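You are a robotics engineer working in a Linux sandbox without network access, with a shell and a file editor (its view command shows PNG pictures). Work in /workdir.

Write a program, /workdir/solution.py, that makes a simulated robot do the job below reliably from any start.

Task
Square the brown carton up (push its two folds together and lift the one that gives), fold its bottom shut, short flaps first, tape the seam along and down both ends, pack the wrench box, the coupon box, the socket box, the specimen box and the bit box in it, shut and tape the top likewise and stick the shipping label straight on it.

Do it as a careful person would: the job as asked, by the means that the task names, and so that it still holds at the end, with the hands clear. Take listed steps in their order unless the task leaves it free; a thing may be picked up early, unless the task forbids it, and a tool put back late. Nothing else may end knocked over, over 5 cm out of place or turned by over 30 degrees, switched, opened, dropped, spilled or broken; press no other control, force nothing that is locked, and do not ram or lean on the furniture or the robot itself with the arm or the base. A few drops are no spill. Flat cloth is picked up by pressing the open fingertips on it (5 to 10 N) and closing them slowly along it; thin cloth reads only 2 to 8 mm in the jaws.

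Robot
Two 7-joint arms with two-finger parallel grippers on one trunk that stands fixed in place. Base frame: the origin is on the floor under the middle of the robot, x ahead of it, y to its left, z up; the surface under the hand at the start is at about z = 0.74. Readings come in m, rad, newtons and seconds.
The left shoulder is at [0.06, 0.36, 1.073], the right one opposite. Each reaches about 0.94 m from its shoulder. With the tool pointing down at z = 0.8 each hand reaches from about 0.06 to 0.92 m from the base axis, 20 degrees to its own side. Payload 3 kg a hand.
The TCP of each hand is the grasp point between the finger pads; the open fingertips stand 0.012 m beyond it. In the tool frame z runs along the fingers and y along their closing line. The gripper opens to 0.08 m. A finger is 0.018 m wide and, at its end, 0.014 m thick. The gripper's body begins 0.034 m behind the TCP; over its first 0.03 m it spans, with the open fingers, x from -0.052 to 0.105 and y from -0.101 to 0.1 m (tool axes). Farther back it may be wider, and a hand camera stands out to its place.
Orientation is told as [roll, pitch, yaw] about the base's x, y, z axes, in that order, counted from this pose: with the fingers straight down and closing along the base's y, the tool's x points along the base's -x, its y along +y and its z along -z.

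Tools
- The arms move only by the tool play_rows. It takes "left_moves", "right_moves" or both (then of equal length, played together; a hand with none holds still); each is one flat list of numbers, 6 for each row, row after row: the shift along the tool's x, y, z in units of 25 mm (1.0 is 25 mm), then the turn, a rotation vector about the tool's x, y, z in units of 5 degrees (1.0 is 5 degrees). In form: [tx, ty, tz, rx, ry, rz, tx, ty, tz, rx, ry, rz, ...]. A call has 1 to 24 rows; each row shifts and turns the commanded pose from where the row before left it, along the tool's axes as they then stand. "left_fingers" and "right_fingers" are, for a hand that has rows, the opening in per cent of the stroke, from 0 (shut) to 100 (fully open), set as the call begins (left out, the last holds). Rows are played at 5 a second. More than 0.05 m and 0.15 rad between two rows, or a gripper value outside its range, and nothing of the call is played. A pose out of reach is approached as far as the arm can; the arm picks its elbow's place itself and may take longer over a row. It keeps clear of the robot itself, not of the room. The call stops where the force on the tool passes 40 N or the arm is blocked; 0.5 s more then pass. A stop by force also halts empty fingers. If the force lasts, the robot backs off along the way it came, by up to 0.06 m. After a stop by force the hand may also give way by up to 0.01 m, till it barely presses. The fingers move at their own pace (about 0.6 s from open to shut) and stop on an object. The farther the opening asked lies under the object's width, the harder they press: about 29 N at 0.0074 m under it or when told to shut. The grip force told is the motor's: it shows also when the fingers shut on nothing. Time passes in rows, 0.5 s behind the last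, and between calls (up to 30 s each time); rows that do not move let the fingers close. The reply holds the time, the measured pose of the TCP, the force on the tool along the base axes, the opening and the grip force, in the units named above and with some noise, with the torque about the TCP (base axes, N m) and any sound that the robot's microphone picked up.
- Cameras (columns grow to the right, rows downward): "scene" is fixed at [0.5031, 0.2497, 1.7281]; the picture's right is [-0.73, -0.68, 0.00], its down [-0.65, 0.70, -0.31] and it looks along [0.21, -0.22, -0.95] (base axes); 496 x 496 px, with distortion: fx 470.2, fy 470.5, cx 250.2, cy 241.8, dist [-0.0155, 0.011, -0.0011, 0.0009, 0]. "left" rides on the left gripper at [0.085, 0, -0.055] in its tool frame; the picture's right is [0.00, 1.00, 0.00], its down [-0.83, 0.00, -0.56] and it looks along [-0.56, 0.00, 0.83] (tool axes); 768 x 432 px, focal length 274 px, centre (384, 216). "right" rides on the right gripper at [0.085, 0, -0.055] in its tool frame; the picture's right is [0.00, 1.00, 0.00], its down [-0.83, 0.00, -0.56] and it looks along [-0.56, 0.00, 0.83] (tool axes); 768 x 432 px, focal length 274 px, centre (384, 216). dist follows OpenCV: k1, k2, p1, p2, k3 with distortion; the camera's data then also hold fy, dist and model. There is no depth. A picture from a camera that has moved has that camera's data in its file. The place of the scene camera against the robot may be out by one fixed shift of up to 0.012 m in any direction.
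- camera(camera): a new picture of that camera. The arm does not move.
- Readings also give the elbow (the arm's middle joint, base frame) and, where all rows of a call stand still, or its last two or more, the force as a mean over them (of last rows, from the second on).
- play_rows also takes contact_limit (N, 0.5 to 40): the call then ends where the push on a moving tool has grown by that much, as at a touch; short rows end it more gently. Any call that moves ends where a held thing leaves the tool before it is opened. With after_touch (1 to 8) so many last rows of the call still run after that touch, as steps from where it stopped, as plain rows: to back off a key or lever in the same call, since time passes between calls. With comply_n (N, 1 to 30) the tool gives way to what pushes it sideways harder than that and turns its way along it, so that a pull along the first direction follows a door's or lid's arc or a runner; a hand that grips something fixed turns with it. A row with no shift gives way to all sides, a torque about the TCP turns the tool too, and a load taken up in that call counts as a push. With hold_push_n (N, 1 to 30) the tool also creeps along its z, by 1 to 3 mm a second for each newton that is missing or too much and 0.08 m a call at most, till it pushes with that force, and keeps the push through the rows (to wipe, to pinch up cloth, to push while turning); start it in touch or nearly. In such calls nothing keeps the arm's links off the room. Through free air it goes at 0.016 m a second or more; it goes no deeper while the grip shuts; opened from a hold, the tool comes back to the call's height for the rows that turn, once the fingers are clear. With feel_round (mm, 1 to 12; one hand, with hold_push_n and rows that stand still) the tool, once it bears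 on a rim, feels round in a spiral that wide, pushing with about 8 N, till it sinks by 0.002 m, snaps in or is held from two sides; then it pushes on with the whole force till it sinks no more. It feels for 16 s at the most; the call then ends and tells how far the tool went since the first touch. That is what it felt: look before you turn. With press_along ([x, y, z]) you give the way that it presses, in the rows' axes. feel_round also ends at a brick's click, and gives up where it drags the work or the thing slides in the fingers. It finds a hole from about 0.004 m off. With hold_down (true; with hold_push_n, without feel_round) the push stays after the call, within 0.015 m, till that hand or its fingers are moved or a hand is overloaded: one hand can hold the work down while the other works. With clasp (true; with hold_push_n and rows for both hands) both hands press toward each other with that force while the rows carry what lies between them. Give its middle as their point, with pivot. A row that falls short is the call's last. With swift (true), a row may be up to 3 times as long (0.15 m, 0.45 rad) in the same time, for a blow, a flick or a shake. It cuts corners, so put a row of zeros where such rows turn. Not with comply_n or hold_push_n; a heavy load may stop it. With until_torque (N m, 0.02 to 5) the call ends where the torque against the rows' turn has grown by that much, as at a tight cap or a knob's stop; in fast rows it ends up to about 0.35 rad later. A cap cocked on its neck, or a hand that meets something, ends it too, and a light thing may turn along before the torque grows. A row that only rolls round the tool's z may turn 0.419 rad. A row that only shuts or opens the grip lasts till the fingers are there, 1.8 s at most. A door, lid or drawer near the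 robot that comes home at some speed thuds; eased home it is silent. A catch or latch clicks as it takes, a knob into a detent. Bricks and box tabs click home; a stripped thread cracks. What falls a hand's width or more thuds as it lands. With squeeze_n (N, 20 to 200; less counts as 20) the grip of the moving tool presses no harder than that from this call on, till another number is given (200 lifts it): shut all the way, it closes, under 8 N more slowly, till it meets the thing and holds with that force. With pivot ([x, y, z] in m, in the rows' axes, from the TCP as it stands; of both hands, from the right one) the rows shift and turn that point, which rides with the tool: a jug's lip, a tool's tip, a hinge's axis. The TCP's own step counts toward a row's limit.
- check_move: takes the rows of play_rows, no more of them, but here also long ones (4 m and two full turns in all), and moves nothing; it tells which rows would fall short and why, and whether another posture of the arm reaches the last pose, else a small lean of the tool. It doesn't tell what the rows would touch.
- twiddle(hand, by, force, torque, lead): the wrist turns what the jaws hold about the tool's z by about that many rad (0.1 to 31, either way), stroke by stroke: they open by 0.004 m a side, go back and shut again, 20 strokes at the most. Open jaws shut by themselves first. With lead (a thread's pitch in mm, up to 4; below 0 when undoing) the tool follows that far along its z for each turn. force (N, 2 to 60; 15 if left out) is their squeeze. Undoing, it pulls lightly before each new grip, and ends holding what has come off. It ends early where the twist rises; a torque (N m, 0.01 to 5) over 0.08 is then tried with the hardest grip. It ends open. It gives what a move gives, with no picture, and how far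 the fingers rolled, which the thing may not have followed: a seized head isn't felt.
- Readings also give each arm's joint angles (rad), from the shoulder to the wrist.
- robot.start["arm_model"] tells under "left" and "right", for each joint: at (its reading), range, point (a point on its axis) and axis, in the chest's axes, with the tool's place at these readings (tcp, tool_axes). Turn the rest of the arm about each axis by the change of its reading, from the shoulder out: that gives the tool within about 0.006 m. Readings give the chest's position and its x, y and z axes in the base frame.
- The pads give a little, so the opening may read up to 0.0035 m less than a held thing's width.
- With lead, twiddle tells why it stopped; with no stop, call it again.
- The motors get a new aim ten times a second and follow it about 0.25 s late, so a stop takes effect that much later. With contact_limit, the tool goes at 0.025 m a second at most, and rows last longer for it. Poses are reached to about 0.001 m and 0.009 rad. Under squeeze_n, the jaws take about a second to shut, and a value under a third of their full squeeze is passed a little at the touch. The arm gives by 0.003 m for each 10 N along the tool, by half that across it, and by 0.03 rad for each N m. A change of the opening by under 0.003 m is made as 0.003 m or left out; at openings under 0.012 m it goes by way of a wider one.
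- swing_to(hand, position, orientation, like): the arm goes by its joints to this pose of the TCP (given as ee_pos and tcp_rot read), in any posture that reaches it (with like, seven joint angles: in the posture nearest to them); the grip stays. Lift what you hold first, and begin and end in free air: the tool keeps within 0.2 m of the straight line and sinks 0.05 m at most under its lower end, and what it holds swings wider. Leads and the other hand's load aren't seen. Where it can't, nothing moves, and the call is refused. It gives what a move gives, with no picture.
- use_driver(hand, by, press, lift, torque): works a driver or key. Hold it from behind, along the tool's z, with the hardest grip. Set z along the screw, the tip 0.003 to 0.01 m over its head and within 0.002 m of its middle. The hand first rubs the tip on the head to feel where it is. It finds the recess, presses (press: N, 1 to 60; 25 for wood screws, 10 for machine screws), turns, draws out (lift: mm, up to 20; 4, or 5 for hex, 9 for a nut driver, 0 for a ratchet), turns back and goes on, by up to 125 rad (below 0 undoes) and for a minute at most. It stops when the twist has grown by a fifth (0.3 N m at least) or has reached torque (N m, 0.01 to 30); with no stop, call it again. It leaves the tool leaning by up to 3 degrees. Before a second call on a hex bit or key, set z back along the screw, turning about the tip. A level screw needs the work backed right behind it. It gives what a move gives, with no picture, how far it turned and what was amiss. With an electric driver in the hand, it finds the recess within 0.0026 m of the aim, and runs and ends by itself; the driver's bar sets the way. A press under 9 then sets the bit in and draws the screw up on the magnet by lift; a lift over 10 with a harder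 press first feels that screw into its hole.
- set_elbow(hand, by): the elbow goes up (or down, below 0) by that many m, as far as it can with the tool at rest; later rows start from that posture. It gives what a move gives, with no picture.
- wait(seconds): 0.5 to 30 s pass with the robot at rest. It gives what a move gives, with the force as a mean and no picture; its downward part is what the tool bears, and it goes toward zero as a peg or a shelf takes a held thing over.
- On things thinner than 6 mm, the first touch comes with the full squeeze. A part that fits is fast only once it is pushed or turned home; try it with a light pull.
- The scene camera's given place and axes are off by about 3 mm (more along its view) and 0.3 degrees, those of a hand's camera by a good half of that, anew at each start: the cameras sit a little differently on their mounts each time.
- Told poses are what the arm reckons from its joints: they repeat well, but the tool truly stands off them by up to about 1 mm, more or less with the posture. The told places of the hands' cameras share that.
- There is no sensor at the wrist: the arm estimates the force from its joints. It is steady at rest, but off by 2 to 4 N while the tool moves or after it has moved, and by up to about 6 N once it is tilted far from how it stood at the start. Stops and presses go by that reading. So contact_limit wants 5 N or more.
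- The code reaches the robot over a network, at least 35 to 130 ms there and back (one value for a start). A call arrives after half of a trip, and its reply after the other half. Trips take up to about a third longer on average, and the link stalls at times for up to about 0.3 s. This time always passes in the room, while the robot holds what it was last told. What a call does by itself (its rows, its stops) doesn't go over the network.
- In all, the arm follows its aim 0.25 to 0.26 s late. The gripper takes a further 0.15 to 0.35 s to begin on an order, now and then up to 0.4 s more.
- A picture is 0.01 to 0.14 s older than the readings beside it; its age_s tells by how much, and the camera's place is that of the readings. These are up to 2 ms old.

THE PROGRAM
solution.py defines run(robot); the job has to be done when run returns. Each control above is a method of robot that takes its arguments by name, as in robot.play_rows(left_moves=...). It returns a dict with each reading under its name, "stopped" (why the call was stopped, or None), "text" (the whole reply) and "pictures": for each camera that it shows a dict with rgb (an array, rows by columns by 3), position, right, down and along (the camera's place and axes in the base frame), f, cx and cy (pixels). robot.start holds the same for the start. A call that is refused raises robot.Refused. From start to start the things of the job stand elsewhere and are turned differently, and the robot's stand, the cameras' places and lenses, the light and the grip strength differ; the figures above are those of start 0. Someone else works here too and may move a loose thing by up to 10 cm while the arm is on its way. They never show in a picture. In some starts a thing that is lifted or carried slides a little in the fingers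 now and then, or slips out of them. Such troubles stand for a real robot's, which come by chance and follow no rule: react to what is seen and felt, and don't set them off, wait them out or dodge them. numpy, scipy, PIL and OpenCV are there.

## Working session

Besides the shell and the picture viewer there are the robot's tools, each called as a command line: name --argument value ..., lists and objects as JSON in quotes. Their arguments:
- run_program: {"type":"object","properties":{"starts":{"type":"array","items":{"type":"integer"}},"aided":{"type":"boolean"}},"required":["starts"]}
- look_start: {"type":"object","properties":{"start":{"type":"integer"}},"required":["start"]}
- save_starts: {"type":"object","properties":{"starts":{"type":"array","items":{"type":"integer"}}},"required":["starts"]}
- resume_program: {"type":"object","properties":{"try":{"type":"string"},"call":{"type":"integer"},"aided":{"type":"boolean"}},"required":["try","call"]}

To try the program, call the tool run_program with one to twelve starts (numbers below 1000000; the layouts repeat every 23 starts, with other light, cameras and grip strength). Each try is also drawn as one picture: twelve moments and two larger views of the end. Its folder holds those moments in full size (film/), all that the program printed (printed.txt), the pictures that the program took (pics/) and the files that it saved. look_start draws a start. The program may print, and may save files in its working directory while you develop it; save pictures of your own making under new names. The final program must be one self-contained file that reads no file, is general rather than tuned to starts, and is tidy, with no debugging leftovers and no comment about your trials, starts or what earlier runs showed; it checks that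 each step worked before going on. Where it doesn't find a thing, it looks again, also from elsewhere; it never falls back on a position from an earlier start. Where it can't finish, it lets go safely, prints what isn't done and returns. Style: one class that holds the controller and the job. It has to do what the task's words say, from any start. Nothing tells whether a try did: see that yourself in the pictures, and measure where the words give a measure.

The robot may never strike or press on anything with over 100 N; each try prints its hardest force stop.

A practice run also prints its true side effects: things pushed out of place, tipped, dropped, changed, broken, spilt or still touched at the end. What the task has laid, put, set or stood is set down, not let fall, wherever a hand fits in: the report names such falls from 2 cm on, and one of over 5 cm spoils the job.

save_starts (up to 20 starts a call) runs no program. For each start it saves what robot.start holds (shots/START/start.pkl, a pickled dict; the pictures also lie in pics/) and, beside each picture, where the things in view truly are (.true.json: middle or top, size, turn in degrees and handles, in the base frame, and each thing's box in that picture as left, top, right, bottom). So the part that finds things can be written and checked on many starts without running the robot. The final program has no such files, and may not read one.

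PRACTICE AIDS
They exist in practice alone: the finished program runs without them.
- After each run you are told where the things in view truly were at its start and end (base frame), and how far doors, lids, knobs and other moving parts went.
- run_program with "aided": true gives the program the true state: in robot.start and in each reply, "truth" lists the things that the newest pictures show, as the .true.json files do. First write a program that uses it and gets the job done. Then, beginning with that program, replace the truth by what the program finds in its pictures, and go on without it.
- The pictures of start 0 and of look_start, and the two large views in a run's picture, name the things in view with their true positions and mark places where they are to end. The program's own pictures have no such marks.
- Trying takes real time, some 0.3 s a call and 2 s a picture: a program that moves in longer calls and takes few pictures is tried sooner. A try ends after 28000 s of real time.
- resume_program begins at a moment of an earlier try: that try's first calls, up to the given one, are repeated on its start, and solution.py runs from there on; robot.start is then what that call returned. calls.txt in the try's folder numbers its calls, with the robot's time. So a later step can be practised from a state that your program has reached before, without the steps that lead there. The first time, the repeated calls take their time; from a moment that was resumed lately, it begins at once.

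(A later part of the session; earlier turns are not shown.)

run_program --starts '[49,32,30,47,46,28,50,53,54,35,69,71]' --aided true

```text
start 49: the program ran to its end; ended at 792 s after 351 calls; force stops 1, the hardest at 40 N; side effects: none; picture: runs/068_start49/film.png
truly, at the start (base frame, m): brown carton middle [0.662, 0.001, 0.742], turned -89.0 degrees; wrench box middle [0.759, 0.273, 0.751], turned 1.0 degrees; brown carton inside top [0.62, 0.0, 0.818], turned -89.0 degrees; coupon box middle [0.714, 0.175, 0.752], turned -77.0 degrees; socket box middle [0.638, 0.181, 0.756], turned -87.0 degrees; specimen box middle [0.794, 0.185, 0.755], turned -90.0 degrees; bit box middle [0.89, 0.154, 0.754], turned -86.0 degrees; shipping label middle [0.882, -0.305, 0.815], turned -117.0 degrees; brown carton back bottom flap middle [0.579, -0.151, 0.751], turned to 0.0 degrees (shut 90.0, open 0.0); brown carton back wall middle [0.665, -0.149, 0.751], turned to 178.0 degrees (shut 90.0, open 0.0); brown carton back top flap middle [0.752, -0.147, 0.751], turned to 0.0 degrees (shut 90.0, open 0.0); brown carton front bottom flap middle [0.575, -0.001, 0.742], turned to 0.0 degrees (shut 90.0, open 0.0); brown carton left bottom flap middle [0.578, 0.029, 0.748], turned to 0.0 degrees (shut 90.0, open 0.0); brown carton left wall middle [0.661, 0.031, 0.748], turned to 2.0 degrees (shut 90.0, open 0.0); brown carton front top flap middle [0.748, 0.003, 0.742], turned to 0.0 degrees (shut 90.0, open 0.0); brown carton left top flap middle [0.743, 0.033, 0.748], turned to 0.0 degrees (shut 90.0, open 0.0)
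truly, at the end (base frame, m): brown carton middle [0.665, 0.019, 0.79], turned 3.0 degrees; shipping label middle [0.664, -0.017, 0.84], turned -87.0 degrees; brown carton back top flap middle [0.676, -0.096, 0.838], turned to 89.8 degrees (shut 90.0, open 0.0); brown carton front top flap middle [0.667, -0.019, 0.838], turned to 90.0 degrees (shut 90.0, open 0.0); brown carton back wall middle [0.678, -0.134, 0.79], turned to 92.2 degrees (shut 90.0, open 0.0); brown carton left top flap middle [0.603, -0.059, 0.834], turned to 89.7 degrees (shut 90.0, open 0.0); brown carton right top flap middle [0.74, -0.055, 0.834], turned to 89.7 degrees (shut 90.0, open 0.0); brown carton left wall middle [0.565, -0.063, 0.79], turned to 87.8 degrees (shut 90.0, open 0.0); brown carton right wall middle [0.778, -0.052, 0.79], turned to 87.8 degrees (shut 90.0, open 0.0); label feeder middle [0.91, -0.32, 0.777], turned -117.0 degrees; red tape gun middle [0.789, -0.495, 0.769], turned 15.0 degrees
truly, parts that move: brown carton back bottom flap turns from 90 (shut) to 0 (open) degrees: 0 at the start, -2.2 to 90.4 on the way, 90 at the end; brown carton back wall turns from 90 (shut) to 0 (open) degrees: 178 at the start, 45 to 178 on the way, 92.2 at the end; brown carton back top flap turns from 90 (shut) to 0 (open) degrees: 0 at the start, -142.2 to 90 on the way, 89.8 at the end; brown carton front bottom flap turns from 90 (shut) to 0 (open) degrees: 0 at the start, 0 to 90.3 on the way, 90 at the end; brown carton left bottom flap turns from 90 (shut) to 0 (open) degrees: 0 at the start, 0 to 152.9 on the way, 89.7 at the end; brown carton left wall turns from 90 (shut) to 0 (open) degrees: 2 at the start, 2 to 91.4 on the way, 87.8 at the end; brown carton front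 top flap turns from 90 (shut) to 0 (open) degrees: 0 at the start, -142.5 to 90.1 on the way, 90 at the end; brown carton left top flap turns from 90 (shut) to 0 (open) degrees: 0 at the start, 0 to 107.6 on the way, 89.7 at the end
m [38 162] m [38 166] feel 2/3.7 feel 5/1.8 G23; 138 splay_long_flaps:1088 stopped in row 6 (left hand): the force on the tool passed its limit at 40 N (the readings
@ 138 ['splay_long_flaps:1088', 'go_both:465', 'move:422'] Trouble in splay_long_flaps: the move was stopped: stopped in row 6 (left hand): the force on the tool passed its limit at 40 N (the readings are from after the stop); the commanded pose is now the measured one
147 work_carton:679 carton NOT FOUND [12] [12]
wre f8 dip7 o0 y1; soc f7 dip0 o0 y92; cou f7 dip8 o0 y103; soc f129 dip0 o0 y92; spe f19 dip0 o0 y90; bit f29 dip10 o0 y-176; m [38 163] m [38 167] feel 2/2.9 feel 11/1.1 G23; 327 take_label:1323 label NOT FOUND [23 51 2]
331 touch:475 stopped in row 13 (right hand): the force on the tool changed by as much as was asked; the
label [36 79] [-4 39] -0.4; label [34 61] [-5 41] -0.4; The carton is packed, taped and labelled.

start 32: the program ran to its end; ended at 756 s after 344 calls; force stops 0; side effects: none; picture: runs/068_start32/film.png
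truly, at the start (base frame, m): brown carton middle [0.72, -0.01, 0.742], turned -90.0 degrees; wrench box middle [0.755, 0.295, 0.751], turned 1.0 degrees; brown carton inside top [0.678, -0.01, 0.818], turned -90.0 degrees; coupon box middle [0.71, 0.195, 0.752], turned -92.0 degrees; socket box middle [0.625, 0.195, 0.756], turned -87.0 degrees; specimen box middle [0.79, 0.195, 0.755], turned -86.0 degrees; bit box middle [0.87, 0.195, 0.754], turned -93.0 degrees; shipping label middle [0.893, -0.345, 0.815], turned -90.0 degrees; brown carton back bottom flap middle [0.634, -0.16, 0.751], turned to 0.0 degrees (shut 90.0, open 0.0); brown carton back wall middle [0.72, -0.16, 0.751], turned to 178.0 degrees (shut 90.0, open 0.0); brown carton front bottom flap middle [0.634, -0.01, 0.742], turned to 0.0 degrees (shut 90.0, open 0.0); brown carton back top flap middle [0.806, -0.16, 0.751], turned to 0.0 degrees (shut 90.0, open 0.0); brown carton left bottom flap middle [0.638, 0.02, 0.748], turned to 0.0 degrees (shut 90.0, open 0.0); brown carton left wall middle [0.72, 0.02, 0.748], turned to 2.0 degrees (shut 90.0, open 0.0); brown carton front top flap middle [0.806, -0.01, 0.742], turned to 0.0 degrees (shut 90.0, open 0.0); brown carton left top flap middle [0.802, 0.02, 0.748], turned to 0.0 degrees (shut 90.0, open 0.0)
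truly, at the end (base frame, m): brown carton middle [0.661, 0.003, 0.79], turned 2.0 degrees; shipping label middle [0.662, -0.038, 0.84], turned -87.0 degrees; brown carton front top flap middle [0.663, -0.035, 0.838], turned to 90.1 degrees (shut 90.0, open 0.0); brown carton back top flap middle [0.672, -0.112, 0.838], turned to 90.0 degrees (shut 90.0, open 0.0); brown carton back wall middle [0.674, -0.15, 0.79], turned to 92.6 degrees (shut 90.0, open 0.0); brown carton right top flap middle [0.736, -0.072, 0.834], turned to 89.8 degrees (shut 90.0, open 0.0); brown carton left top flap middle [0.599, -0.075, 0.834], turned to 89.8 degrees (shut 90.0, open 0.0); brown carton right wall middle [0.775, -0.069, 0.79], turned to 87.4 degrees (shut 90.0, open 0.0); brown carton left wall middle [0.561, -0.078, 0.79], turned to 87.4 degrees (shut 90.0, open 0.0); red tape gun middle [0.751, -0.476, 0.769], turned 10.0 degrees; label feeder middle [0.926, -0.345, 0.777], turned -90.0 degrees
truly, parts that move: brown carton back bottom flap turns from 90 (shut) to 0 (open) degrees: 0 at the start, -2.2 to 90.4 on the way, 90 at the end; brown carton back wall turns from 90 (shut) to 0 (open) degrees: 178 at the start, 45 to 178 on the way, 92.6 at the end; brown carton front bottom flap turns from 90 (shut) to 0 (open) degrees: 0 at the start, 0 to 90.4 on the way, 90 at the end; brown carton back top flap turns from 90 (shut) to 0 (open) degrees: 0 at the start, -141.5 to 90.3 on the way, 90 at the end; brown carton left bottom flap turns from 90 (shut) to 0 (open) degrees: 0 at the start, 0 to 153.1 on the way, 89.7 at the end; brown carton left wall turns from 90 (shut) to 0 (open) degrees: 2 at the start, 2 to 91.2 on the way, 87.4 at the end; brown carton front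 top flap turns from 90 (shut) to 0 (open) degrees: 0 at the start, -142.7 to 90.2 on the way, 90.1 at the end; brown carton left top flap turns from 90 (shut) to 0 (open) degrees: 0 at the start, 0 to 108.5 on the way, 89.8 at the end
3 survey:648 gun ok [31 77] [0.883 -0.498] 9.6 err [-8.4 1.6] -0.4d
3 survey:648 label ok [39 72 42] [0.882 -0.343] -1.0 err [-11.0 2.0] -1.0d
81 find_gun:915 gun ok [30 79] [0.884 -0.502] 9.6 moved [2 -4] err [-6.9 -2.4] -0.4d
m [36 156] m [34 157] feel 2/6.7 feel 11/1.5 G25; wre f13 dip0 o0 y1; cou f8 dip0 o0 y88; soc f55 dip0 o0 y94; spe f10 dip0 o0 y94; 195 grip_box:1154 stopped in row 4 (left hand): the held thing left the tool; the commanded pose is now the 
@ 195 ['pack_box:1210', 'grip_box:1503', 'grip_box:1154'] Trouble in pack_box: the move was stopped: stopped in row 4 (left hand): the held thing left the tool; the commanded pose is now the measured one
spe f12 dip0 o0 y94; bit f47 dip6 o0 y177; 258 tape_seam:1066 carton ok [16] [0.671 -0.079] 1.1 moved [6 -3] err [4.0 -5.8] -1.8d
m [37 160] m [35 163] feel 2/5.4 feel 11/1.7 G25; 320 take_label:1323 label NOT FOUND [17 76 2]
324 touch:475 stopped in row 13 (right hand): the force on the tool changed by as much as was asked; the
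label [39 81] [-5 37] 0.7; label [29 61] [-6 40] 0.7; The carton is packed, taped and labelled.

start 30: the program ran to its end; ended at 739 s after 328 calls; force stops 0; side effects: none; picture: runs/068_start30/film.png
truly, at the start (base frame, m): brown carton middle [0.69, -0.053, 0.742], turned -65.0 degrees; wrench box middle [0.796, 0.321, 0.751], turned -22.0 degrees; brown carton inside top [0.652, -0.071, 0.818], turned -65.0 degrees; coupon box middle [0.721, 0.204, 0.752], turned -77.0 degrees; socket box middle [0.613, 0.258, 0.756], turned -108.0 degrees; specimen box middle [0.795, 0.171, 0.755], turned -85.0 degrees; bit box middle [0.901, 0.129, 0.754], turned -84.0 degrees; shipping label middle [0.872, -0.319, 0.815], turned -102.0 degrees; brown carton back bottom flap middle [0.677, -0.226, 0.751], turned to 0.0 degrees (shut 90.0, open 0.0); brown carton back wall middle [0.755, -0.189, 0.751], turned to 178.0 degrees (shut 90.0, open 0.0); brown carton front bottom flap middle [0.612, -0.09, 0.742], turned to 0.0 degrees (shut 90.0, open 0.0); brown carton left bottom flap middle [0.603, -0.061, 0.748], turned to 0.0 degrees (shut 90.0, open 0.0); brown carton left wall middle [0.677, -0.026, 0.748], turned to 2.0 degrees (shut 90.0, open 0.0); brown carton back top flap middle [0.833, -0.151, 0.751], turned to 0.0 degrees (shut 90.0, open 0.0); label feeder middle [0.904, -0.326, 0.777], turned -102.0 degrees; brown carton left top flap middle [0.752, 0.009, 0.748], turned to 0.0 degrees (shut 90.0, open 0.0)
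truly, at the end (base frame, m): brown carton middle [0.656, 0.015, 0.79], turned 5.0 degrees; shipping label middle [0.658, -0.022, 0.84], turned -84.0 degrees; brown carton back top flap middle [0.673, -0.099, 0.838], turned to 89.8 degrees (shut 90.0, open 0.0); brown carton front top flap middle [0.659, -0.023, 0.838], turned to 90.0 degrees (shut 90.0, open 0.0); brown carton back wall middle [0.676, -0.137, 0.79], turned to 92.6 degrees (shut 90.0, open 0.0); brown carton right top flap middle [0.735, -0.056, 0.834], turned to 89.7 degrees (shut 90.0, open 0.0); brown carton left top flap middle [0.598, -0.066, 0.834], turned to 89.7 degrees (shut 90.0, open 0.0); brown carton right wall middle [0.773, -0.051, 0.79], turned to 87.4 degrees (shut 90.0, open 0.0); brown carton left wall middle [0.56, -0.071, 0.79], turned to 87.4 degrees (shut 90.0, open 0.0); label feeder middle [0.905, -0.326, 0.777], turned -102.0 degrees; red tape gun middle [0.839, -0.508, 0.769], turned 9.0 degrees; leaflet middle [1.076, 0.034, 0.873], turned -96.0 degrees
truly, parts that move: brown carton back bottom flap turns from 90 (shut) to 0 (open) degrees: 0 at the start, -2.2 to 90.4 on the way, 90 at the end; brown carton back wall turns from 90 (shut) to 0 (open) degrees: 178 at the start, 45 to 178 on the way, 92.6 at the end; brown carton front bottom flap turns from 90 (shut) to 0 (open) degrees: 0 at the start, 0 to 90.4 on the way, 90 at the end; brown carton left bottom flap turns from 90 (shut) to 0 (open) degrees: 0 at the start, 0 to 154.9 on the way, 89.7 at the end; brown carton left wall turns from 90 (shut) to 0 (open) degrees: 2 at the start, 2 to 91.3 on the way, 87.4 at the end; brown carton back top flap turns from 90 (shut) to 0 (open) degrees: 0 at the start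, -142.3 to 90 on the way, 89.8 at the end; brown carton left top flap turns from 90 (shut) to 0 (open) degrees: 0 at the start, 0 to 116.2 on the way, 89.7 at the end; brown carton front top flap turns from 90 (shut) to 0 (open) degrees: 0 at the start, -143.7 to 90 on the way, 90 at the end
m [44 168] m [44 170] feel 2/3.2 feel 2/1.8 G35; wre f31 dip0 o0 y158; cou f8 dip12 o0 y103; soc f78 dip0 o0 y71; spe f27 dip0 o0 y95; bit f20 dip19 o-15 y7; m [45 170] m [45 172] feel 2/3.1 feel 8/2.0 G34; 304 take_label:1323 label NOT FOUND [27 59 3]
308 touch:475 stopped in row 12 (right hand): the force on the tool changed by as much as was asked; the
label [36 80] [-5 38] -0.0; label [35 67] [-3 40] -0.4; The carton is packed, taped and labelled.

start 47: the program ran to its end; ended at 1613 s after 432 calls; force stops 0; side effects: none; picture: runs/068_start47/film.png
truly, at the start (base frame, m): brown carton middle [0.737, -0.024, 0.742], turned -96.0 degrees; wrench box middle [0.685, 0.309, 0.751], turned -6.0 degrees; brown carton inside top [0.695, -0.02, 0.818], turned -96.0 degrees; coupon box middle [0.706, 0.167, 0.752], turned -84.0 degrees; socket box middle [0.604, 0.187, 0.756], turned -60.0 degrees; specimen box middle [0.796, 0.221, 0.755], turned -93.0 degrees; bit box middle [0.884, 0.154, 0.754], turned -110.0 degrees; shipping label middle [0.898, -0.281, 0.815], turned -98.0 degrees; brown carton back bottom flap middle [0.636, -0.164, 0.751], turned to 0.0 degrees (shut 90.0, open 0.0); brown carton right bottom flap middle [0.637, -0.195, 0.744], turned to -0.0 degrees (shut 90.0, open 0.0); brown carton front bottom flap middle [0.651, -0.015, 0.742], turned to 0.0 degrees (shut 90.0, open 0.0); brown carton back wall middle [0.722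, -0.173, 0.751], turned to 178.0 degrees (shut 90.0, open 0.0); brown carton left bottom flap middle [0.658, 0.014, 0.748], turned to 0.0 degrees (shut 90.0, open 0.0); brown carton left wall middle [0.74, 0.006, 0.748], turned to 2.0 degrees (shut 90.0, open 0.0); brown carton back top flap middle [0.808, -0.182, 0.751], turned to 0.0 degrees (shut 90.0, open 0.0)
truly, at the end (base frame, m): brown carton middle [0.67, 0.014, 0.79], turned 1.0 degrees; shipping label middle [0.898, -0.281, 0.815], turned -98.0 degrees; red tape gun middle [0.782, -0.535, 0.788], turned 9.0 degrees; brown carton front top flap middle [0.671, -0.024, 0.838], turned to 90.3 degrees (shut 90.0, open 0.0); brown carton left top flap middle [0.604, -0.064, 0.834], turned to 90.0 degrees (shut 90.0, open 0.0); brown carton right top flap middle [0.742, -0.062, 0.834], turned to 90.0 degrees (shut 90.0, open 0.0); brown carton back top flap middle [0.675, -0.102, 0.838], turned to 90.2 degrees (shut 90.0, open 0.0); brown carton left wall middle [0.566, -0.066, 0.79], turned to 89.0 degrees (shut 90.0, open 0.0); brown carton right wall middle [0.78, -0.061, 0.79], turned to 89.0 degrees (shut 90.0, open 0.0); label feeder middle [0.931, -0.285, 0.777], turned -98.0 degrees; brown carton back wall middle [0.676, -0.14, 0.79], turned to 91.0 degrees (shut 90.0, open 0.0); leaflet middle [1.072, 0.064, 0.873], turned -99.0 degrees
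truly, parts that move: brown carton back bottom flap turns from 90 (shut) to 0 (open) degrees: 0 at the start, -2.2 to 90.4 on the way, 90 at the end; brown carton right bottom flap turns from 90 (shut) to 0 (open) degrees: -0 at the start, -0 to 151 on the way, 89.7 at the end; brown carton front bottom flap turns from 90 (shut) to 0 (open) degrees: 0 at the start, 0 to 90.4 on the way, 90 at the end; brown carton back wall turns from 90 (shut) to 0 (open) degrees: 178 at the start, 45 to 178 on the way, 91 at the end; brown carton left bottom flap turns from 90 (shut) to 0 (open) degrees: 0 at the start, 0 to 153.6 on the way, 89.7 at the end; brown carton left wall turns from 90 (shut) to 0 (open) degrees: 2 at the start, 2 to 95.7 on the way, 89 at the end; brown carton back top flap turns from 90 (shut) to 0 (open) degrees: 0 at the start, -141.2 to 90.3 on the way, 90.2 at the end; brown carton front top flap turns from 90 (shut) to 0 (open) degrees: 0 at the start, -143 to 90.3 on the way, 90.3 at the end
 gun NOT FOUND [13 59] [15 76] [12 0]
359 find_gun:915 gun NOT FOUND [13 44] [15 59] [11 0]
361 find_gun:915 gun NOT FOUND [12 43] [12 43] [18 4]
363 find_gun:915 gun NOT FOUND [12 47] [17 65] [9 1]
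@ 363 ['take_gun:925', 'find_gun:915', 'search:567'] Trouble in take_gun: the tape gun is not to be seen
@ 363 ['tape_seam:1076', 'put_gun_back:1501', 'put_gun_back:972'] Trouble in tape_seam: could not put the tape gun back
G0; 371 find_gun:915 gun NOT FOUND [13 58] [15 74] [12 0]
373 find_gun:915 gun NOT FOUND [12 45] [15 59] [11 2]
375 find_gun:915 gun NOT FOUND [12 45] [12 45] [19 4]
377 find_gun:915 gun NOT FOUND [12 47] [17 66] [10 1]
@ 377 ['take_gun:925', 'find_gun:915', 'search:567'] Trouble in take_gun: the tape gun is not to be seen
382 find_gun:915 gun NOT FOUND [12 59] [14 74] [12 0]
384 find_gun:915 gun NOT FOUND [12 44] [13 61] [10 1]
386 find_gun:915 gun NOT FOUND [12 43] [12 43] [19 4]
388 find_gun:915 gun NOT FOUND [12 47] [17 65] [10 1]
@ 388 ['take_gun:925', 'find_gun:915', 'search:567'] Trouble in take_gun: the tape gun is not to be seen
393 find_gun:915 gun NOT FOUND [13 58] [15 75] [12 0]
395 find_gun:915 gun NOT FOUND [13 45] [15 58] [10 2]
397 find_gun:915 gun NOT FOUND [13 44] [13 44] [18 4]
399 find_gun:915 gun NOT FOUND [13 45] [16 66] [9 1]
@ 399 ['take_gun:925', 'find_gun:915', 'search:567'] Trouble in take_gun: the tape gun is not to be seen
404 find_gun:915 gun NOT FOUND [13 56] [15 73] [11 0]
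406 find_gun:915 gun NOT FOUND [12 46] [13 63] [11 2]
408 find_gun:915 gun NOT FOUND [13 41] [13 41] [19 4]
410 find_gun:915 gun NOT FOUND [12 46] [17 65] [10 1]
@ 410 ['take_gun:925', 'find_gun:915', 'search:567'] Trouble in take_gun: the tape gun is not to be seen
415 find_gun:915 gun NOT FOUND [13 59] [15 75] [12 1]
417 find_gun:915 gun NOT FOUND [13 45] [15 59] [11 2]
419 find_gun:915 gun NOT FOUND [12 46] [12 46] [19 4]
421 find_gun:915 gun NOT FOUND [13 46] [17 65] [10 1]
@ 421 ['take_gun:925', 'find_gun:915', 'search:567'] Trouble in take_gun: the tape gun is not to be seen
426 find_gun:915 gun NOT FOUND [13 59] [14 76] [12 0]
428 find_gun:915 gun NOT FOUND [13 45] [15 59] [11 2]
430 find_gun:915 gun NOT FOUND [12 43] [12 43] [19 4]
432 find_gun:915 gun NOT FOUND [13 46] [17 65] [9 1]
@ 432 ['take_gun:925', 'find_gun:915', 'search:567'] Trouble in take_gun: the tape gun is not to be seen
@ 432 ['put_gun_back:1501', 'put_gun_back:972'] Trouble in put_gun_back: could not put the tape gun back
Not done: tape the top, stick the label on

start 46: the program ran to its end; ended at 762 s after 354 calls; force stops 0; side effects: none; picture: runs/068_start46/film.png
truly, at the start (base frame, m): brown carton middle [0.681, -0.005, 0.742], turned -91.0 degrees; wrench box middle [0.759, 0.342, 0.751], turned -6.0 degrees; brown carton inside top [0.639, -0.004, 0.818], turned -91.0 degrees; coupon box middle [0.698, 0.168, 0.752], turned -103.0 degrees; socket box middle [0.621, 0.214, 0.756], turned -81.0 degrees; specimen box middle [0.769, 0.22, 0.755], turned -82.0 degrees; bit box middle [0.856, 0.149, 0.754], turned -96.0 degrees; shipping label middle [0.939, -0.351, 0.815], turned -96.0 degrees; brown carton back bottom flap middle [0.593, -0.154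, 0.751], turned to 0.0 degrees (shut 90.0, open 0.0); brown carton back wall middle [0.679, -0.155, 0.751], turned to 178.0 degrees (shut 90.0, open 0.0); brown carton back top flap middle [0.766, -0.156, 0.751], turned to 0.0 degrees (shut 90.0, open 0.0); brown carton left bottom flap middle [0.599, 0.026, 0.748], turned to 0.0 degrees (shut 90.0, open 0.0); red tape gun middle [0.739, -0.422, 0.769], turned 26.0 degrees; brown carton front bottom flap middle [0.595, -0.004, 0.742], turned to 0.0 degrees (shut 90.0, open 0.0); brown carton left wall middle [0.682, 0.025, 0.748], turned to 2.0 degrees (shut 90.0, open 0.0); brown carton front top flap middle [0.768, -0.006, 0.742], turned to 0.0 degrees (shut 90.0, open 0.0)
truly, at the end (base frame, m): brown carton middle [0.668, 0.014, 0.79], turned 2.0 degrees; shipping label middle [0.669, -0.026, 0.84], turned -89.0 degrees; brown carton back top flap middle [0.676, -0.102, 0.838], turned to 89.8 degrees (shut 90.0, open 0.0); brown carton front top flap middle [0.669, -0.024, 0.838], turned to 90.0 degrees (shut 90.0, open 0.0); brown carton back wall middle [0.677, -0.14, 0.79], turned to 92.0 degrees (shut 90.0, open 0.0); brown carton left top flap middle [0.604, -0.064, 0.834], turned to 89.7 degrees (shut 90.0, open 0.0); brown carton right top flap middle [0.741, -0.062, 0.834], turned to 89.7 degrees (shut 90.0, open 0.0); brown carton left wall middle [0.566, -0.066, 0.79], turned to 88.0 degrees (shut 90.0, open 0.0); brown carton right wall middle [0.779, -0.06, 0.79], turned to 88.0 degrees (shut 90.0, open 0.0); red tape gun middle [0.746, -0.418, 0.769], turned 25.0 degrees; label feeder middle [0.972, -0.354, 0.777], turned -96.0 degrees
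truly, parts that move: brown carton back bottom flap turns from 90 (shut) to 0 (open) degrees: 0 at the start, -2.2 to 90.4 on the way, 90 at the end; brown carton back wall turns from 90 (shut) to 0 (open) degrees: 178 at the start, 45 to 178 on the way, 92 at the end; brown carton back top flap turns from 90 (shut) to 0 (open) degrees: 0 at the start, -140.7 to 90 on the way, 89.8 at the end; brown carton left bottom flap turns from 90 (shut) to 0 (open) degrees: 0 at the start, 0 to 153.2 on the way, 89.7 at the end; brown carton front bottom flap turns from 90 (shut) to 0 (open) degrees: 0 at the start, 0 to 90.3 on the way, 90 at the end; brown carton left wall turns from 90 (shut) to 0 (open) degrees: 2 at the start, 2 to 91.3 on the way, 88 at the end; brown carton front top flap turns from 90 (shut) to 0 (open) degrees: 0 at the start, -142.9 to 90.1 on the way, 90 at the end; brown carton left top flap turns from 90 (shut) to 0 (open) degrees: 0 at the start, 0 to 106.1 on the way, 89.7 at the end
m [39 162] m [39 162] feel 2/4.0 feel 11/1.2 G24; wre f26 dip0 o0 y174; 153 grip_box:1150 stopped in row 4 (left hand): the force on the tool changed by as much as was asked; the c
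@ 153 ['pack_box:1210', 'grip_box:1503', 'grip_box:1150'] Trouble in pack_box: the move was stopped: stopped in row 4 (left hand): the force on the tool changed by as much as was asked; the commanded pose now lies on the row's line, as far along as the tool got
wre f24 dip0 o0 y172; soc f17 dip0 o0 y100; cou f17 dip0 o0 y77; soc f106 dip0 o0 y100; spe f40 dip0 o0 y97; bit f21 dip6 o0 y174; m [38 160] m [36 163] feel 2/4.2 feel 8/1.8 G24; 330 take_label:1323 label NOT FOUND [26 65 5]
334 touch:475 stopped in row 11 (right hand): the force on the tool changed by as much as was asked; the
label [39 75] [-1 38] 0.4; label [37 73] [-1 37] -0.4; The carton is packed, taped and labelled.

start 28: the program ran to its end; ended at 771 s after 339 calls; force stops 0; side effects: none; picture: runs/068_start28/film.png
truly, at the start (base frame, m): brown carton middle [0.705, -0.013, 0.742], turned -102.0 degrees; wrench box middle [0.825, 0.312, 0.751], turned -19.0 degrees; brown carton inside top [0.664, -0.004, 0.818], turned -102.0 degrees; coupon box middle [0.706, 0.184, 0.752], turned -81.0 degrees; socket box middle [0.621, 0.253, 0.756], turned -85.0 degrees; specimen box middle [0.772, 0.208, 0.755], turned -93.0 degrees; bit box middle [0.861, 0.204, 0.754], turned -105.0 degrees; shipping label middle [0.908, -0.29, 0.815], turned -90.0 degrees; brown carton back bottom flap middle [0.59, -0.142, 0.751], turned to 0.0 degrees (shut 90.0, open 0.0); brown carton right bottom flap middle [0.588, -0.173, 0.744], turned to -0.0 degrees (shut 90.0, open 0.0); brown carton back wall middle [0.675, -0.16, 0.751], turned to 178.0 degrees (shut 90.0, open 0.0); brown carton back top flap middle [0.76, -0.177, 0.751], turned to 0.0 degrees (shut 90.0, open 0.0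); brown carton front bottom flap middle [0.621, 0.005, 0.742], turned to 0.0 degrees (shut 90.0, open 0.0); brown carton left bottom flap middle [0.63, 0.033, 0.748], turned to 0.0 degrees (shut 90.0, open 0.0); brown carton left wall middle [0.711, 0.017, 0.748], turned to 2.0 degrees (shut 90.0, open 0.0); brown carton front top flap middle [0.79, -0.03, 0.742], turned to 0.0 degrees (shut 90.0, open 0.0)
truly, at the end (base frame, m): brown carton middle [0.663, 0.007, 0.79], turned 4.0 degrees; shipping label middle [0.666, -0.034, 0.84], turned -86.0 degrees; brown carton front top flap middle [0.666, -0.031, 0.838], turned to 90.1 degrees (shut 90.0, open 0.0); brown carton back top flap middle [0.677, -0.108, 0.838], turned to 89.9 degrees (shut 90.0, open 0.0); brown carton back wall middle [0.679, -0.146, 0.79], turned to 92.5 degrees (shut 90.0, open 0.0); brown carton right top flap middle [0.74, -0.066, 0.834], turned to 89.8 degrees (shut 90.0, open 0.0); brown carton left top flap middle [0.603, -0.072, 0.834], turned to 89.8 degrees (shut 90.0, open 0.0); brown carton right wall middle [0.778, -0.062, 0.79], turned to 87.5 degrees (shut 90.0, open 0.0); brown carton left wall middle [0.565, -0.076, 0.79], turned to 87.5 degrees (shut 90.0, open 0.0); label feeder middle [0.941, -0.29, 0.777], turned -90.0 degrees; red tape gun middle [0.759, -0.517, 0.769], turned 17.0 degrees; leaflet middle [1.023, 0.064, 0.873], turned -89.0 degrees
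truly, parts that move: brown carton back bottom flap turns from 90 (shut) to 0 (open) degrees: 0 at the start, -2.3 to 90.4 on the way, 90 at the end; brown carton right bottom flap turns from 90 (shut) to 0 (open) degrees: -0 at the start, -0 to 152.9 on the way, 89.7 at the end; brown carton back wall turns from 90 (shut) to 0 (open) degrees: 178 at the start, 45 to 178 on the way, 92.5 at the end; brown carton back top flap turns from 90 (shut) to 0 (open) degrees: 0 at the start, -143.8 to 90.2 on the way, 89.9 at the end; brown carton front bottom flap turns from 90 (shut) to 0 (open) degrees: 0 at the start, 0 to 90.3 on the way, 90 at the end; brown carton left bottom flap turns from 90 (shut) to 0 (open) degrees: 0 at the start, 0 to 150.1 on the way, 89.7 at the end; brown carton left wall turns from 90 (shut) to 0 (open) degrees: 2 at the start, 2 to 95.9 on the way, 87.5 at the end; brown carton front top flap turns from 90 (shut) to 0 (open) degrees: 0 at the start, -141.4 to 90.2 on the way, 90.1 at the end
3 survey:648 bit ok [18 73] [18 73] [0.887 0.199] 79.5 err [26.0 -5.0] 4.5d
m [71 158] m [71 159] feel 2/5.5 feel 5/2.0 G35; wre f23 dip0 o0 y160; 163 hover:1145 bit ok [19 70] [19 70] [0.887 0.196] 75.6 moved [0 -3] err [26.5 -8.0] 0.6d
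spe f8 dip0 o0 y87; cou f29 dip0 o0 y99; soc f86 dip0 o0 y95; spe f82 dip0 o0 y86; bit f42 dip4 o0 y165; m [71 158] m [71 159] feel 2/4.8 feel 5/2.5 G35; 315 take_label:1323 label NOT FOUND [9 23 58]
319 touch:475 stopped in row 12 (right hand): the force on the tool changed by as much as was asked; the
label [34 79] [-3 37] -0.4; label [34 60] [-3 36] -0.0; The carton is packed, taped and labelled.

start 50: the program ran to its end; ended at 1213 s after 219 calls; force stops 0; side effects: none; picture: runs/068_start50/film.png
truly, at the start (base frame, m): brown carton middle [0.717, -0.027, 0.742], turned -96.0 degrees; wrench box middle [0.71, 0.318, 0.751], turned 29.0 degrees; brown carton inside top [0.675, -0.023, 0.818], turned -96.0 degrees; coupon box middle [0.7, 0.163, 0.752], turned -99.0 degrees; socket box middle [0.597, 0.169, 0.756], turned -92.0 degrees; specimen box middle [0.789, 0.174, 0.755], turned -96.0 degrees; bit box middle [0.867, 0.165, 0.754], turned -54.0 degrees; shipping label middle [0.958, -0.336, 0.815], turned -86.0 degrees; brown carton back bottom flap middle [0.615, -0.167, 0.751], turned to 0.0 degrees (shut 90.0, open 0.0); brown carton back wall middle [0.701, -0.176, 0.751], turned to 178.0 degrees (shut 90.0, open 0.0); brown carton front bottom flap middle [0.631, -0.018, 0.742], turned to 0.0 degrees (shut 90.0, open 0.0); brown carton left bottom flap middle [0.638, 0.011, 0.748], turned to 0.0 degrees (shut 90.0, open 0.0); brown carton back top flap middle [0.787, -0.185, 0.751], turned to 0.0 degrees (shut 90.0, open 0.0); brown carton left wall middle [0.72, 0.003, 0.748], turned to 2.0 degrees (shut 90.0, open 0.0); brown carton front top flap middle [0.803, -0.036, 0.742], turned to 0.0 degrees (shut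 90.0, open 0.0); brown carton left top flap middle [0.802, -0.006, 0.748], turned to 0.0 degrees (shut 90.0, open 0.0)
truly, at the end (base frame, m): brown carton middle [0.669, 0.012, 0.864], turned 179.0 degrees; wrench box middle [0.71, 0.318, 0.751], turned 29.0 degrees; brown carton inside top [0.668, -0.065, 0.906], turned 179.0 degrees; coupon box middle [0.7, 0.163, 0.752], turned -99.0 degrees; socket box middle [0.597, 0.169, 0.756], turned -92.0 degrees; specimen box middle [0.789, 0.174, 0.755], turned -96.0 degrees; bit box middle [0.867, 0.165, 0.754], turned -54.0 degrees; shipping label middle [0.958, -0.336, 0.815], turned -86.0 degrees; brown carton right bottom flap middle [0.596, -0.065, 0.908], turned to 90.7 degrees (shut 90.0, open 0.0); brown carton back bottom flap middle [0.661, -0.111, 0.935], turned to 52.8 degrees (shut 90.0, open 0.0); brown carton front bottom flap middle [0.669, -0.018, 0.935], turned to 52.8 degrees (shut 90.0, open 0.0); brown carton right wall middle [0.558, -0.064, 0.864], turned to 87.4 degrees (shut 90.0, open 0.0); brown carton left bottom flap middle [0.734, -0.064, 0.906], turned to 92.8 degrees (shut 90.0, open 0.0); brown carton back wall middle [0.661, -0.142, 0.864], turned to 92.6 degrees (shut 90.0, open 0.0); brown carton right top flap middle [0.558, -0.063, 0.782], turned to -0.0 degrees (shut 90.0, open 0.0); brown carton left wall middle [0.772, -0.066, 0.864], turned to 87.4 degrees (shut 90.0, open 0.0)
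truly, parts that move: brown carton back bottom flap turns from 90 (shut) to 0 (open) degrees: 0 at the start, -2.2 to 89.6 on the way, 52.8 at the end; brown carton back wall turns from 90 (shut) to 0 (open) degrees: 178 at the start, 45 to 178 on the way, 92.6 at the end; brown carton front bottom flap turns from 90 (shut) to 0 (open) degrees: 0 at the start, 0 to 89.8 on the way, 52.8 at the end; brown carton left bottom flap turns from 90 (shut) to 0 (open) degrees: 0 at the start, 0 to 154.5 on the way, 92.8 at the end; brown carton back top flap turns from 90 (shut) to 0 (open) degrees: 0 at the start, 0 to 3.3 on the way, 1.5 at the end; brown carton left wall turns from 90 (shut) to 0 (open) degrees: 2 at the start, 2 to 94.5 on the way, 87.4 at the end; brown carton front top flap turns from 90 (shut) to 0 (open) degrees: 0 at the start, 0 to 1.2 on the way, 1.1 at the end; brown carton left top flap turns from 90 (shut) to 0 (open) degrees: 0 at the start, 0 to 0 on the way, -0 at the end
find_gun:915 gun NOT FOUND [5 2] [12 0] [12 0]
146 find_gun:915 gun NOT FOUND [5 2] [10 2] [10 2]
148 find_gun:915 gun NOT FOUND [9 1] [4 20] [20 47]
150 find_gun:915 gun NOT FOUND [6 2] [8 1] [9 2]
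@ 150 ['take_gun:925', 'find_gun:915', 'search:567'] Trouble in take_gun: the tape gun is not to be seen
@ 150 ['tape_seam:1070', 'put_gun_back:1501', 'put_gun_back:972'] Trouble in tape_seam: could not put the tape gun back
G0; 158 find_gun:915 gun NOT FOUND [6 1] [11 0] [11 0]
160 find_gun:915 gun NOT FOUND [5 1] [11 2] [11 1]
162 find_gun:915 gun NOT FOUND [9 1] [4 18] [20 48]
164 find_gun:915 gun NOT FOUND [6 2] [9 1] [9 2]
@ 164 ['take_gun:925', 'find_gun:915', 'search:567'] Trouble in take_gun: the tape gun is not to be seen
169 find_gun:915 gun NOT FOUND [5 2] [11 0] [12 0]
171 find_gun:915 gun NOT FOUND [8 0] [11 2] [11 2]
173 find_gun:915 gun NOT FOUND [9 1] [5 17] [20 46]
175 find_gun:915 gun NOT FOUND [6 2] [10 1] [10 1]
@ 175 ['take_gun:925', 'find_gun:915', 'search:567'] Trouble in take_gun: the tape gun is not to be seen
180 find_gun:915 gun NOT FOUND [6 2] [11 0] [11 0]
182 find_gun:915 gun NOT FOUND [5 2] [11 2] [11 1]
184 find_gun:915 gun NOT FOUND [8 1] [4 18] [20 48]
186 find_gun:915 gun NOT FOUND [6 2] [9 1] [9 2]
@ 186 ['take_gun:925', 'find_gun:915', 'search:567'] Trouble in take_gun: the tape gun is not to be seen
191 find_gun:915 gun NOT FOUND [5 2] [11 0] [11 0]
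193 find_gun:915 gun NOT FOUND [8 0] [11 2] [11 2]
195 find_gun:915 gun NOT FOUND [8 1] [4 18] [20 48]
197 find_gun:915 gun NOT FOUND [6 2] [10 1] [9 2]
@ 197 ['take_gun:925', 'find_gun:915', 'search:567'] Trouble in take_gun: the tape gun is not to be seen
202 find_gun:915 gun NOT FOUND [6 2] [12 0] [12 0]
204 find_gun:915 gun NOT FOUND [5 2] [11 2] [11 2]
206 find_gun:915 gun NOT FOUND [9 1] [5 17] [19 47]
208 find_gun:915 gun NOT FOUND [6 2] [10 1] [9 2]
@ 208 ['take_gun:925', 'find_gun:915', 'search:567'] Trouble in take_gun: the tape gun is not to be seen
213 find_gun:915 gun NOT FOUND [6 2] [12 0] [12 0]
215 find_gun:915 gun NOT FOUND [5 2] [11 2] [11 1]
217 find_gun:915 gun NOT FOUND [8 1] [4 19] [19 47]
219 find_gun:915 gun NOT FOUND [6 2] [8 1] [9 2]
@ 219 ['take_gun:925', 'find_gun:915', 'search:567'] Trouble in take_gun: the tape gun is not to be seen
@ 219 ['put_gun_back:1501', 'put_gun_back:972'] Trouble in put_gun_back: could not put the tape gun back
Not done: tape the bottom, turn the carton upright, pack the boxes, shut the top, tape the top, stick the label on

start 53: the program ran to its end; ended at 765 s after 343 calls; force stops 0; side effects: none; picture: runs/068_start53/film.png
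truly, at the start (base frame, m): brown carton middle [0.69, -0.053, 0.742], turned -65.0 degrees; wrench box middle [0.796, 0.321, 0.751], turned -22.0 degrees; brown carton inside top [0.652, -0.071, 0.818], turned -65.0 degrees; coupon box middle [0.721, 0.204, 0.752], turned -77.0 degrees; socket box middle [0.613, 0.258, 0.756], turned -108.0 degrees; specimen box middle [0.795, 0.171, 0.755], turned -85.0 degrees; bit box middle [0.901, 0.129, 0.754], turned -84.0 degrees; shipping label middle [0.872, -0.319, 0.815], turned -102.0 degrees; brown carton back bottom flap middle [0.677, -0.226, 0.751], turned to 0.0 degrees (shut 90.0, open 0.0); brown carton front bottom flap middle [0.612, -0.09, 0.742], turned to 0.0 degrees (shut 90.0, open 0.0); brown carton left bottom flap middle [0.603, -0.061, 0.748], turned to 0.0 degrees (shut 90.0, open 0.0); brown carton back wall middle [0.755, -0.189, 0.751], turned to 178.0 degrees (shut 90.0, open 0.0); brown carton left wall middle [0.677, -0.026, 0.748], turned to 2.0 degrees (shut 90.0, open 0.0); brown carton back top flap middle [0.833, -0.151, 0.751], turned to 0.0 degrees (shut 90.0, open 0.0); brown carton left top flap middle [0.752, 0.009, 0.748], turned to 0.0 degrees (shut 90.0, open 0.0); brown carton front top flap middle [0.768, -0.016, 0.742], turned to 0.0 degrees (shut 90.0, open 0.0)
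truly, at the end (base frame, m): brown carton middle [0.666, 0.021, 0.79], turned 1.0 degrees; shipping label middle [0.662, -0.017, 0.84], turned -89.0 degrees; brown carton back top flap middle [0.671, -0.094, 0.838], turned to 89.8 degrees (shut 90.0, open 0.0); brown carton front top flap middle [0.666, -0.017, 0.838], turned to 90.0 degrees (shut 90.0, open 0.0); brown carton back wall middle [0.672, -0.132, 0.79], turned to 91.1 degrees (shut 90.0, open 0.0); brown carton left top flap middle [0.6, -0.057, 0.834], turned to 89.7 degrees (shut 90.0, open 0.0); brown carton right top flap middle [0.737, -0.055, 0.834], turned to 89.7 degrees (shut 90.0, open 0.0); brown carton left wall middle [0.562, -0.058, 0.79], turned to 88.9 degrees (shut 90.0, open 0.0); brown carton right wall middle [0.776, -0.053, 0.79], turned to 88.9 degrees (shut 90.0, open 0.0); label feeder middle [0.904, -0.326, 0.777], turned -102.0 degrees; red tape gun middle [0.841, -0.51, 0.769], turned 9.0 degrees; leaflet middle [1.076, 0.034, 0.873], turned -96.0 degrees
truly, parts that move: brown carton back bottom flap turns from 90 (shut) to 0 (open) degrees: 0 at the start, -2.2 to 90.4 on the way, 90 at the end; brown carton front bottom flap turns from 90 (shut) to 0 (open) degrees: 0 at the start, 0 to 90.5 on the way, 90 at the end; brown carton left bottom flap turns from 90 (shut) to 0 (open) degrees: 0 at the start, 0 to 154.3 on the way, 89.7 at the end; brown carton back wall turns from 90 (shut) to 0 (open) degrees: 178 at the start, 45 to 178 on the way, 91.1 at the end; brown carton left wall turns from 90 (shut) to 0 (open) degrees: 2 at the start, 2 to 95.7 on the way, 88.9 at the end; brown carton back top flap turns from 90 (shut) to 0 (open) degrees: 0 at the start, -143.3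 to 90 on the way, 89.8 at the end; brown carton left top flap turns from 90 (shut) to 0 (open) degrees: 0 at the start, 0 to 115.3 on the way, 89.7 at the end; brown carton front top flap turns from 90 (shut) to 0 (open) degrees: 0 at the start, -142.8 to 90 on the way, 90 at the end
m [44 170] m [44 172] feel 5/3.3 feel 5/1.8 G36; wre f28 dip0 o0 y158; cou f8 dip15 o0 y103; soc f74 dip0 o0 y72; spe f27 dip0 o0 y95; bit f14 dip19 o-15 y7; 208 grip_box:1154 stopped in row 4 (left hand): the held thing left the tool; the commanded pose is now the 
@ 208 ['pack_box:1210', 'grip_box:1503', 'grip_box:1154'] Trouble in pack_box: the move was stopped: stopped in row 4 (left hand): the held thing left the tool; the commanded pose is now the measured one
bit f11 dip19 o-15 y6; m [44 173] m [44 175] feel 5/2.1 feel 2/2.0 G36; 319 take_label:1323 label NOT FOUND [28 49 3]
323 touch:475 stopped in row 13 (right hand): the force on the tool changed by as much as was asked; the
label [32 86] [-1 38] -0.0; label [34 48] [-5 38] -0.0; The carton is packed, taped and labelled.

start 54: the program ran to its end; ended at 768 s after 354 calls; force stops 0; side effects: none; picture: runs/068_start54/film.png
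truly, at the start (base frame, m): brown carton middle [0.752, -0.014, 0.742], turned -92.0 degrees; wrench box middle [0.783, 0.326, 0.751], turned 4.0 degrees; brown carton inside top [0.71, -0.013, 0.818], turned -92.0 degrees; coupon box middle [0.72, 0.206, 0.752], turned -85.0 degrees; socket box middle [0.625, 0.268, 0.756], turned -79.0 degrees; specimen box middle [0.816, 0.222, 0.755], turned -81.0 degrees; bit box middle [0.883, 0.13, 0.754], turned -111.0 degrees; shipping label middle [0.843, -0.338, 0.815], turned -85.0 degrees; brown carton back bottom flap middle [0.66, -0.161, 0.751], turned to 0.0 degrees (shut 90.0, open 0.0); brown carton back wall middle [0.746, -0.164, 0.751], turned to 178.0 degrees (shut 90.0, open 0.0); brown carton left bottom flap middle [0.671, 0.019, 0.748], turned to 0.0 degrees (shut 90.0, open 0.0); brown carton back top flap middle [0.833, -0.167, 0.751], turned to 0.0 degrees (shut 90.0, open 0.0); label feeder middle [0.876, -0.335, 0.777], turned -85.0 degrees; brown carton left wall middle [0.753, 0.016, 0.748], turned to 2.0 degrees (shut 90.0, open 0.0); brown carton front bottom flap middle [0.666, -0.011, 0.742], turned to 0.0 degrees (shut 90.0, open 0.0); red tape gun middle [0.748, -0.513, 0.769], turned 3.0 degrees
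truly, at the end (base frame, m): brown carton middle [0.667, 0.015, 0.79], turned 2.0 degrees; shipping label middle [0.67, -0.022, 0.84], turned -87.0 degrees; brown carton back top flap middle [0.678, -0.1, 0.838], turned to 90.0 degrees (shut 90.0, open 0.0); brown carton front top flap middle [0.669, -0.024, 0.838], turned to 90.2 degrees (shut 90.0, open 0.0); brown carton back wall middle [0.68, -0.139, 0.79], turned to 92.6 degrees (shut 90.0, open 0.0); brown carton left top flap middle [0.605, -0.063, 0.834], turned to 89.8 degrees (shut 90.0, open 0.0); brown carton right top flap middle [0.742, -0.061, 0.834], turned to 89.8 degrees (shut 90.0, open 0.0); brown carton left wall middle [0.567, -0.066, 0.79], turned to 87.4 degrees (shut 90.0, open 0.0); brown carton right wall middle [0.78, -0.058, 0.79], turned to 87.4 degrees (shut 90.0, open 0.0); label feeder middle [0.876, -0.335, 0.777], turned -85.0 degrees; red tape gun middle [0.758, -0.52, 0.769], turned 3.0 degrees; leaflet middle [1.086, -0.132, 0.873], turned -96.0 degrees
truly, parts that move: brown carton back bottom flap turns from 90 (shut) to 0 (open) degrees: 0 at the start, -2.2 to 90.3 on the way, 90 at the end; brown carton back wall turns from 90 (shut) to 0 (open) degrees: 178 at the start, 45 to 178 on the way, 92.6 at the end; brown carton left bottom flap turns from 90 (shut) to 0 (open) degrees: 0 at the start, 0 to 150.1 on the way, 89.7 at the end; brown carton back top flap turns from 90 (shut) to 0 (open) degrees: 0 at the start, -142.8 to 90.3 on the way, 90 at the end; brown carton left wall turns from 90 (shut) to 0 (open) degrees: 2 at the start, 2 to 94.7 on the way, 87.4 at the end; brown carton front bottom flap turns from 90 (shut) to 0 (open) degrees: 0 at the start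, 0 to 90.2 on the way, 90 at the end; brown carton left top flap turns from 90 (shut) to 0 (open) degrees: 0 at the start, 0 to 112.3 on the way, 89.8 at the end; brown carton front top flap turns from 90 (shut) to 0 (open) degrees: 0 at the start, -143.2 to 90.2 on the way, 90.2 at the end
m [40 165] m [40 169] feel 2/3.8 feel 5/1.9 G22; wre f20 dip0 o0 y4; cou f22 dip0 o0 y94; soc f71 dip0 o0 y100; 181 lower_into_carton:1192 heard: thud stopped in row 4 (left hand): the held thing left the tool; the commanded pose is now the 
@ 181 ['lower_into_carton:1192', 'go:459', 'move:422'] Trouble in lower_into_carton: the move was stopped: stopped in row 4 (left hand): the held thing left the tool; the commanded pose is now the measured one
soc f68 dip0 o0 y97; spe f50 dip0 o0 y99; 206 lower_into_carton:1192 heard: thud stopped in row 4 (left hand): the held thing left the tool; the commanded pose is now the 
@ 206 ['lower_into_carton:1192', 'go:459', 'move:422'] Trouble in lower_into_carton: the move was stopped: stopped in row 4 (left hand): the held thing left the tool; the commanded pose is now the measured one
spe f50 dip0 o0 y99; bit f3 dip10 o0 y160; 267 tape_seam:1066 carton ok [17] [0.678 -0.067] 4.8 moved [5 -4] err [5.7 -4.3] 1.9d
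m [40 166] m [40 168] feel 5/3.8 feel 11/0.6 G22; 330 take_label:1323 label NOT FOUND [16 78 1]
334 touch:475 stopped in row 13 (right hand): the force on the tool changed by as much as was asked; the
label [36 75] [2 37] -0.0; label [27 57] [-2 44] 0.4; The carton is packed, taped and labelled.

start 35: the program ran to its end; ended at 724 s after 328 calls; force stops 0; side effects: none; picture: runs/068_start35/film.png
truly, at the start (base frame, m): brown carton middle [0.72, -0.01, 0.742], turned -90.0 degrees; wrench box middle [0.755, 0.295, 0.751], turned 1.0 degrees; brown carton inside top [0.678, -0.01, 0.818], turned -90.0 degrees; coupon box middle [0.71, 0.195, 0.752], turned -92.0 degrees; socket box middle [0.625, 0.195, 0.756], turned -87.0 degrees; specimen box middle [0.79, 0.195, 0.755], turned -86.0 degrees; bit box middle [0.87, 0.195, 0.754], turned -93.0 degrees; shipping label middle [0.893, -0.345, 0.815], turned -90.0 degrees; brown carton back bottom flap middle [0.634, -0.16, 0.751], turned to 0.0 degrees (shut 90.0, open 0.0); brown carton back wall middle [0.72, -0.16, 0.751], turned to 178.0 degrees (shut 90.0, open 0.0); brown carton back top flap middle [0.806, -0.16, 0.751], turned to 0.0 degrees (shut 90.0, open 0.0); brown carton front bottom flap middle [0.634, -0.01, 0.742], turned to 0.0 degrees (shut 90.0, open 0.0); brown carton left bottom flap middle [0.638, 0.02, 0.748], turned to 0.0 degrees (shut 90.0, open 0.0); brown carton left wall middle [0.72, 0.02, 0.748], turned to 2.0 degrees (shut 90.0, open 0.0); brown carton front top flap middle [0.806, -0.01, 0.742], turned to 0.0 degrees (shut 90.0, open 0.0); red tape gun middle [0.744, -0.476, 0.769], turned 10.0 degrees
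truly, at the end (base frame, m): brown carton middle [0.662, 0.014, 0.79], turned 2.0 degrees; shipping label middle [0.663, -0.025, 0.84], turned -88.0 degrees; brown carton front top flap middle [0.663, -0.024, 0.838], turned to 90.0 degrees (shut 90.0, open 0.0); brown carton back top flap middle [0.669, -0.101, 0.838], turned to 89.8 degrees (shut 90.0, open 0.0); brown carton back wall middle [0.67, -0.14, 0.79], turned to 91.5 degrees (shut 90.0, open 0.0); brown carton right top flap middle [0.734, -0.062, 0.834], turned to 89.7 degrees (shut 90.0, open 0.0); brown carton left top flap middle [0.597, -0.064, 0.834], turned to 89.7 degrees (shut 90.0, open 0.0); brown carton right wall middle [0.772, -0.06, 0.79], turned to 88.5 degrees (shut 90.0, open 0.0); brown carton left wall middle [0.559, -0.066, 0.79], turned to 88.5 degrees (shut 90.0, open 0.0); red tape gun middle [0.746, -0.475, 0.769], turned 10.0 degrees; label feeder middle [0.926, -0.345, 0.777], turned -90.0 degrees
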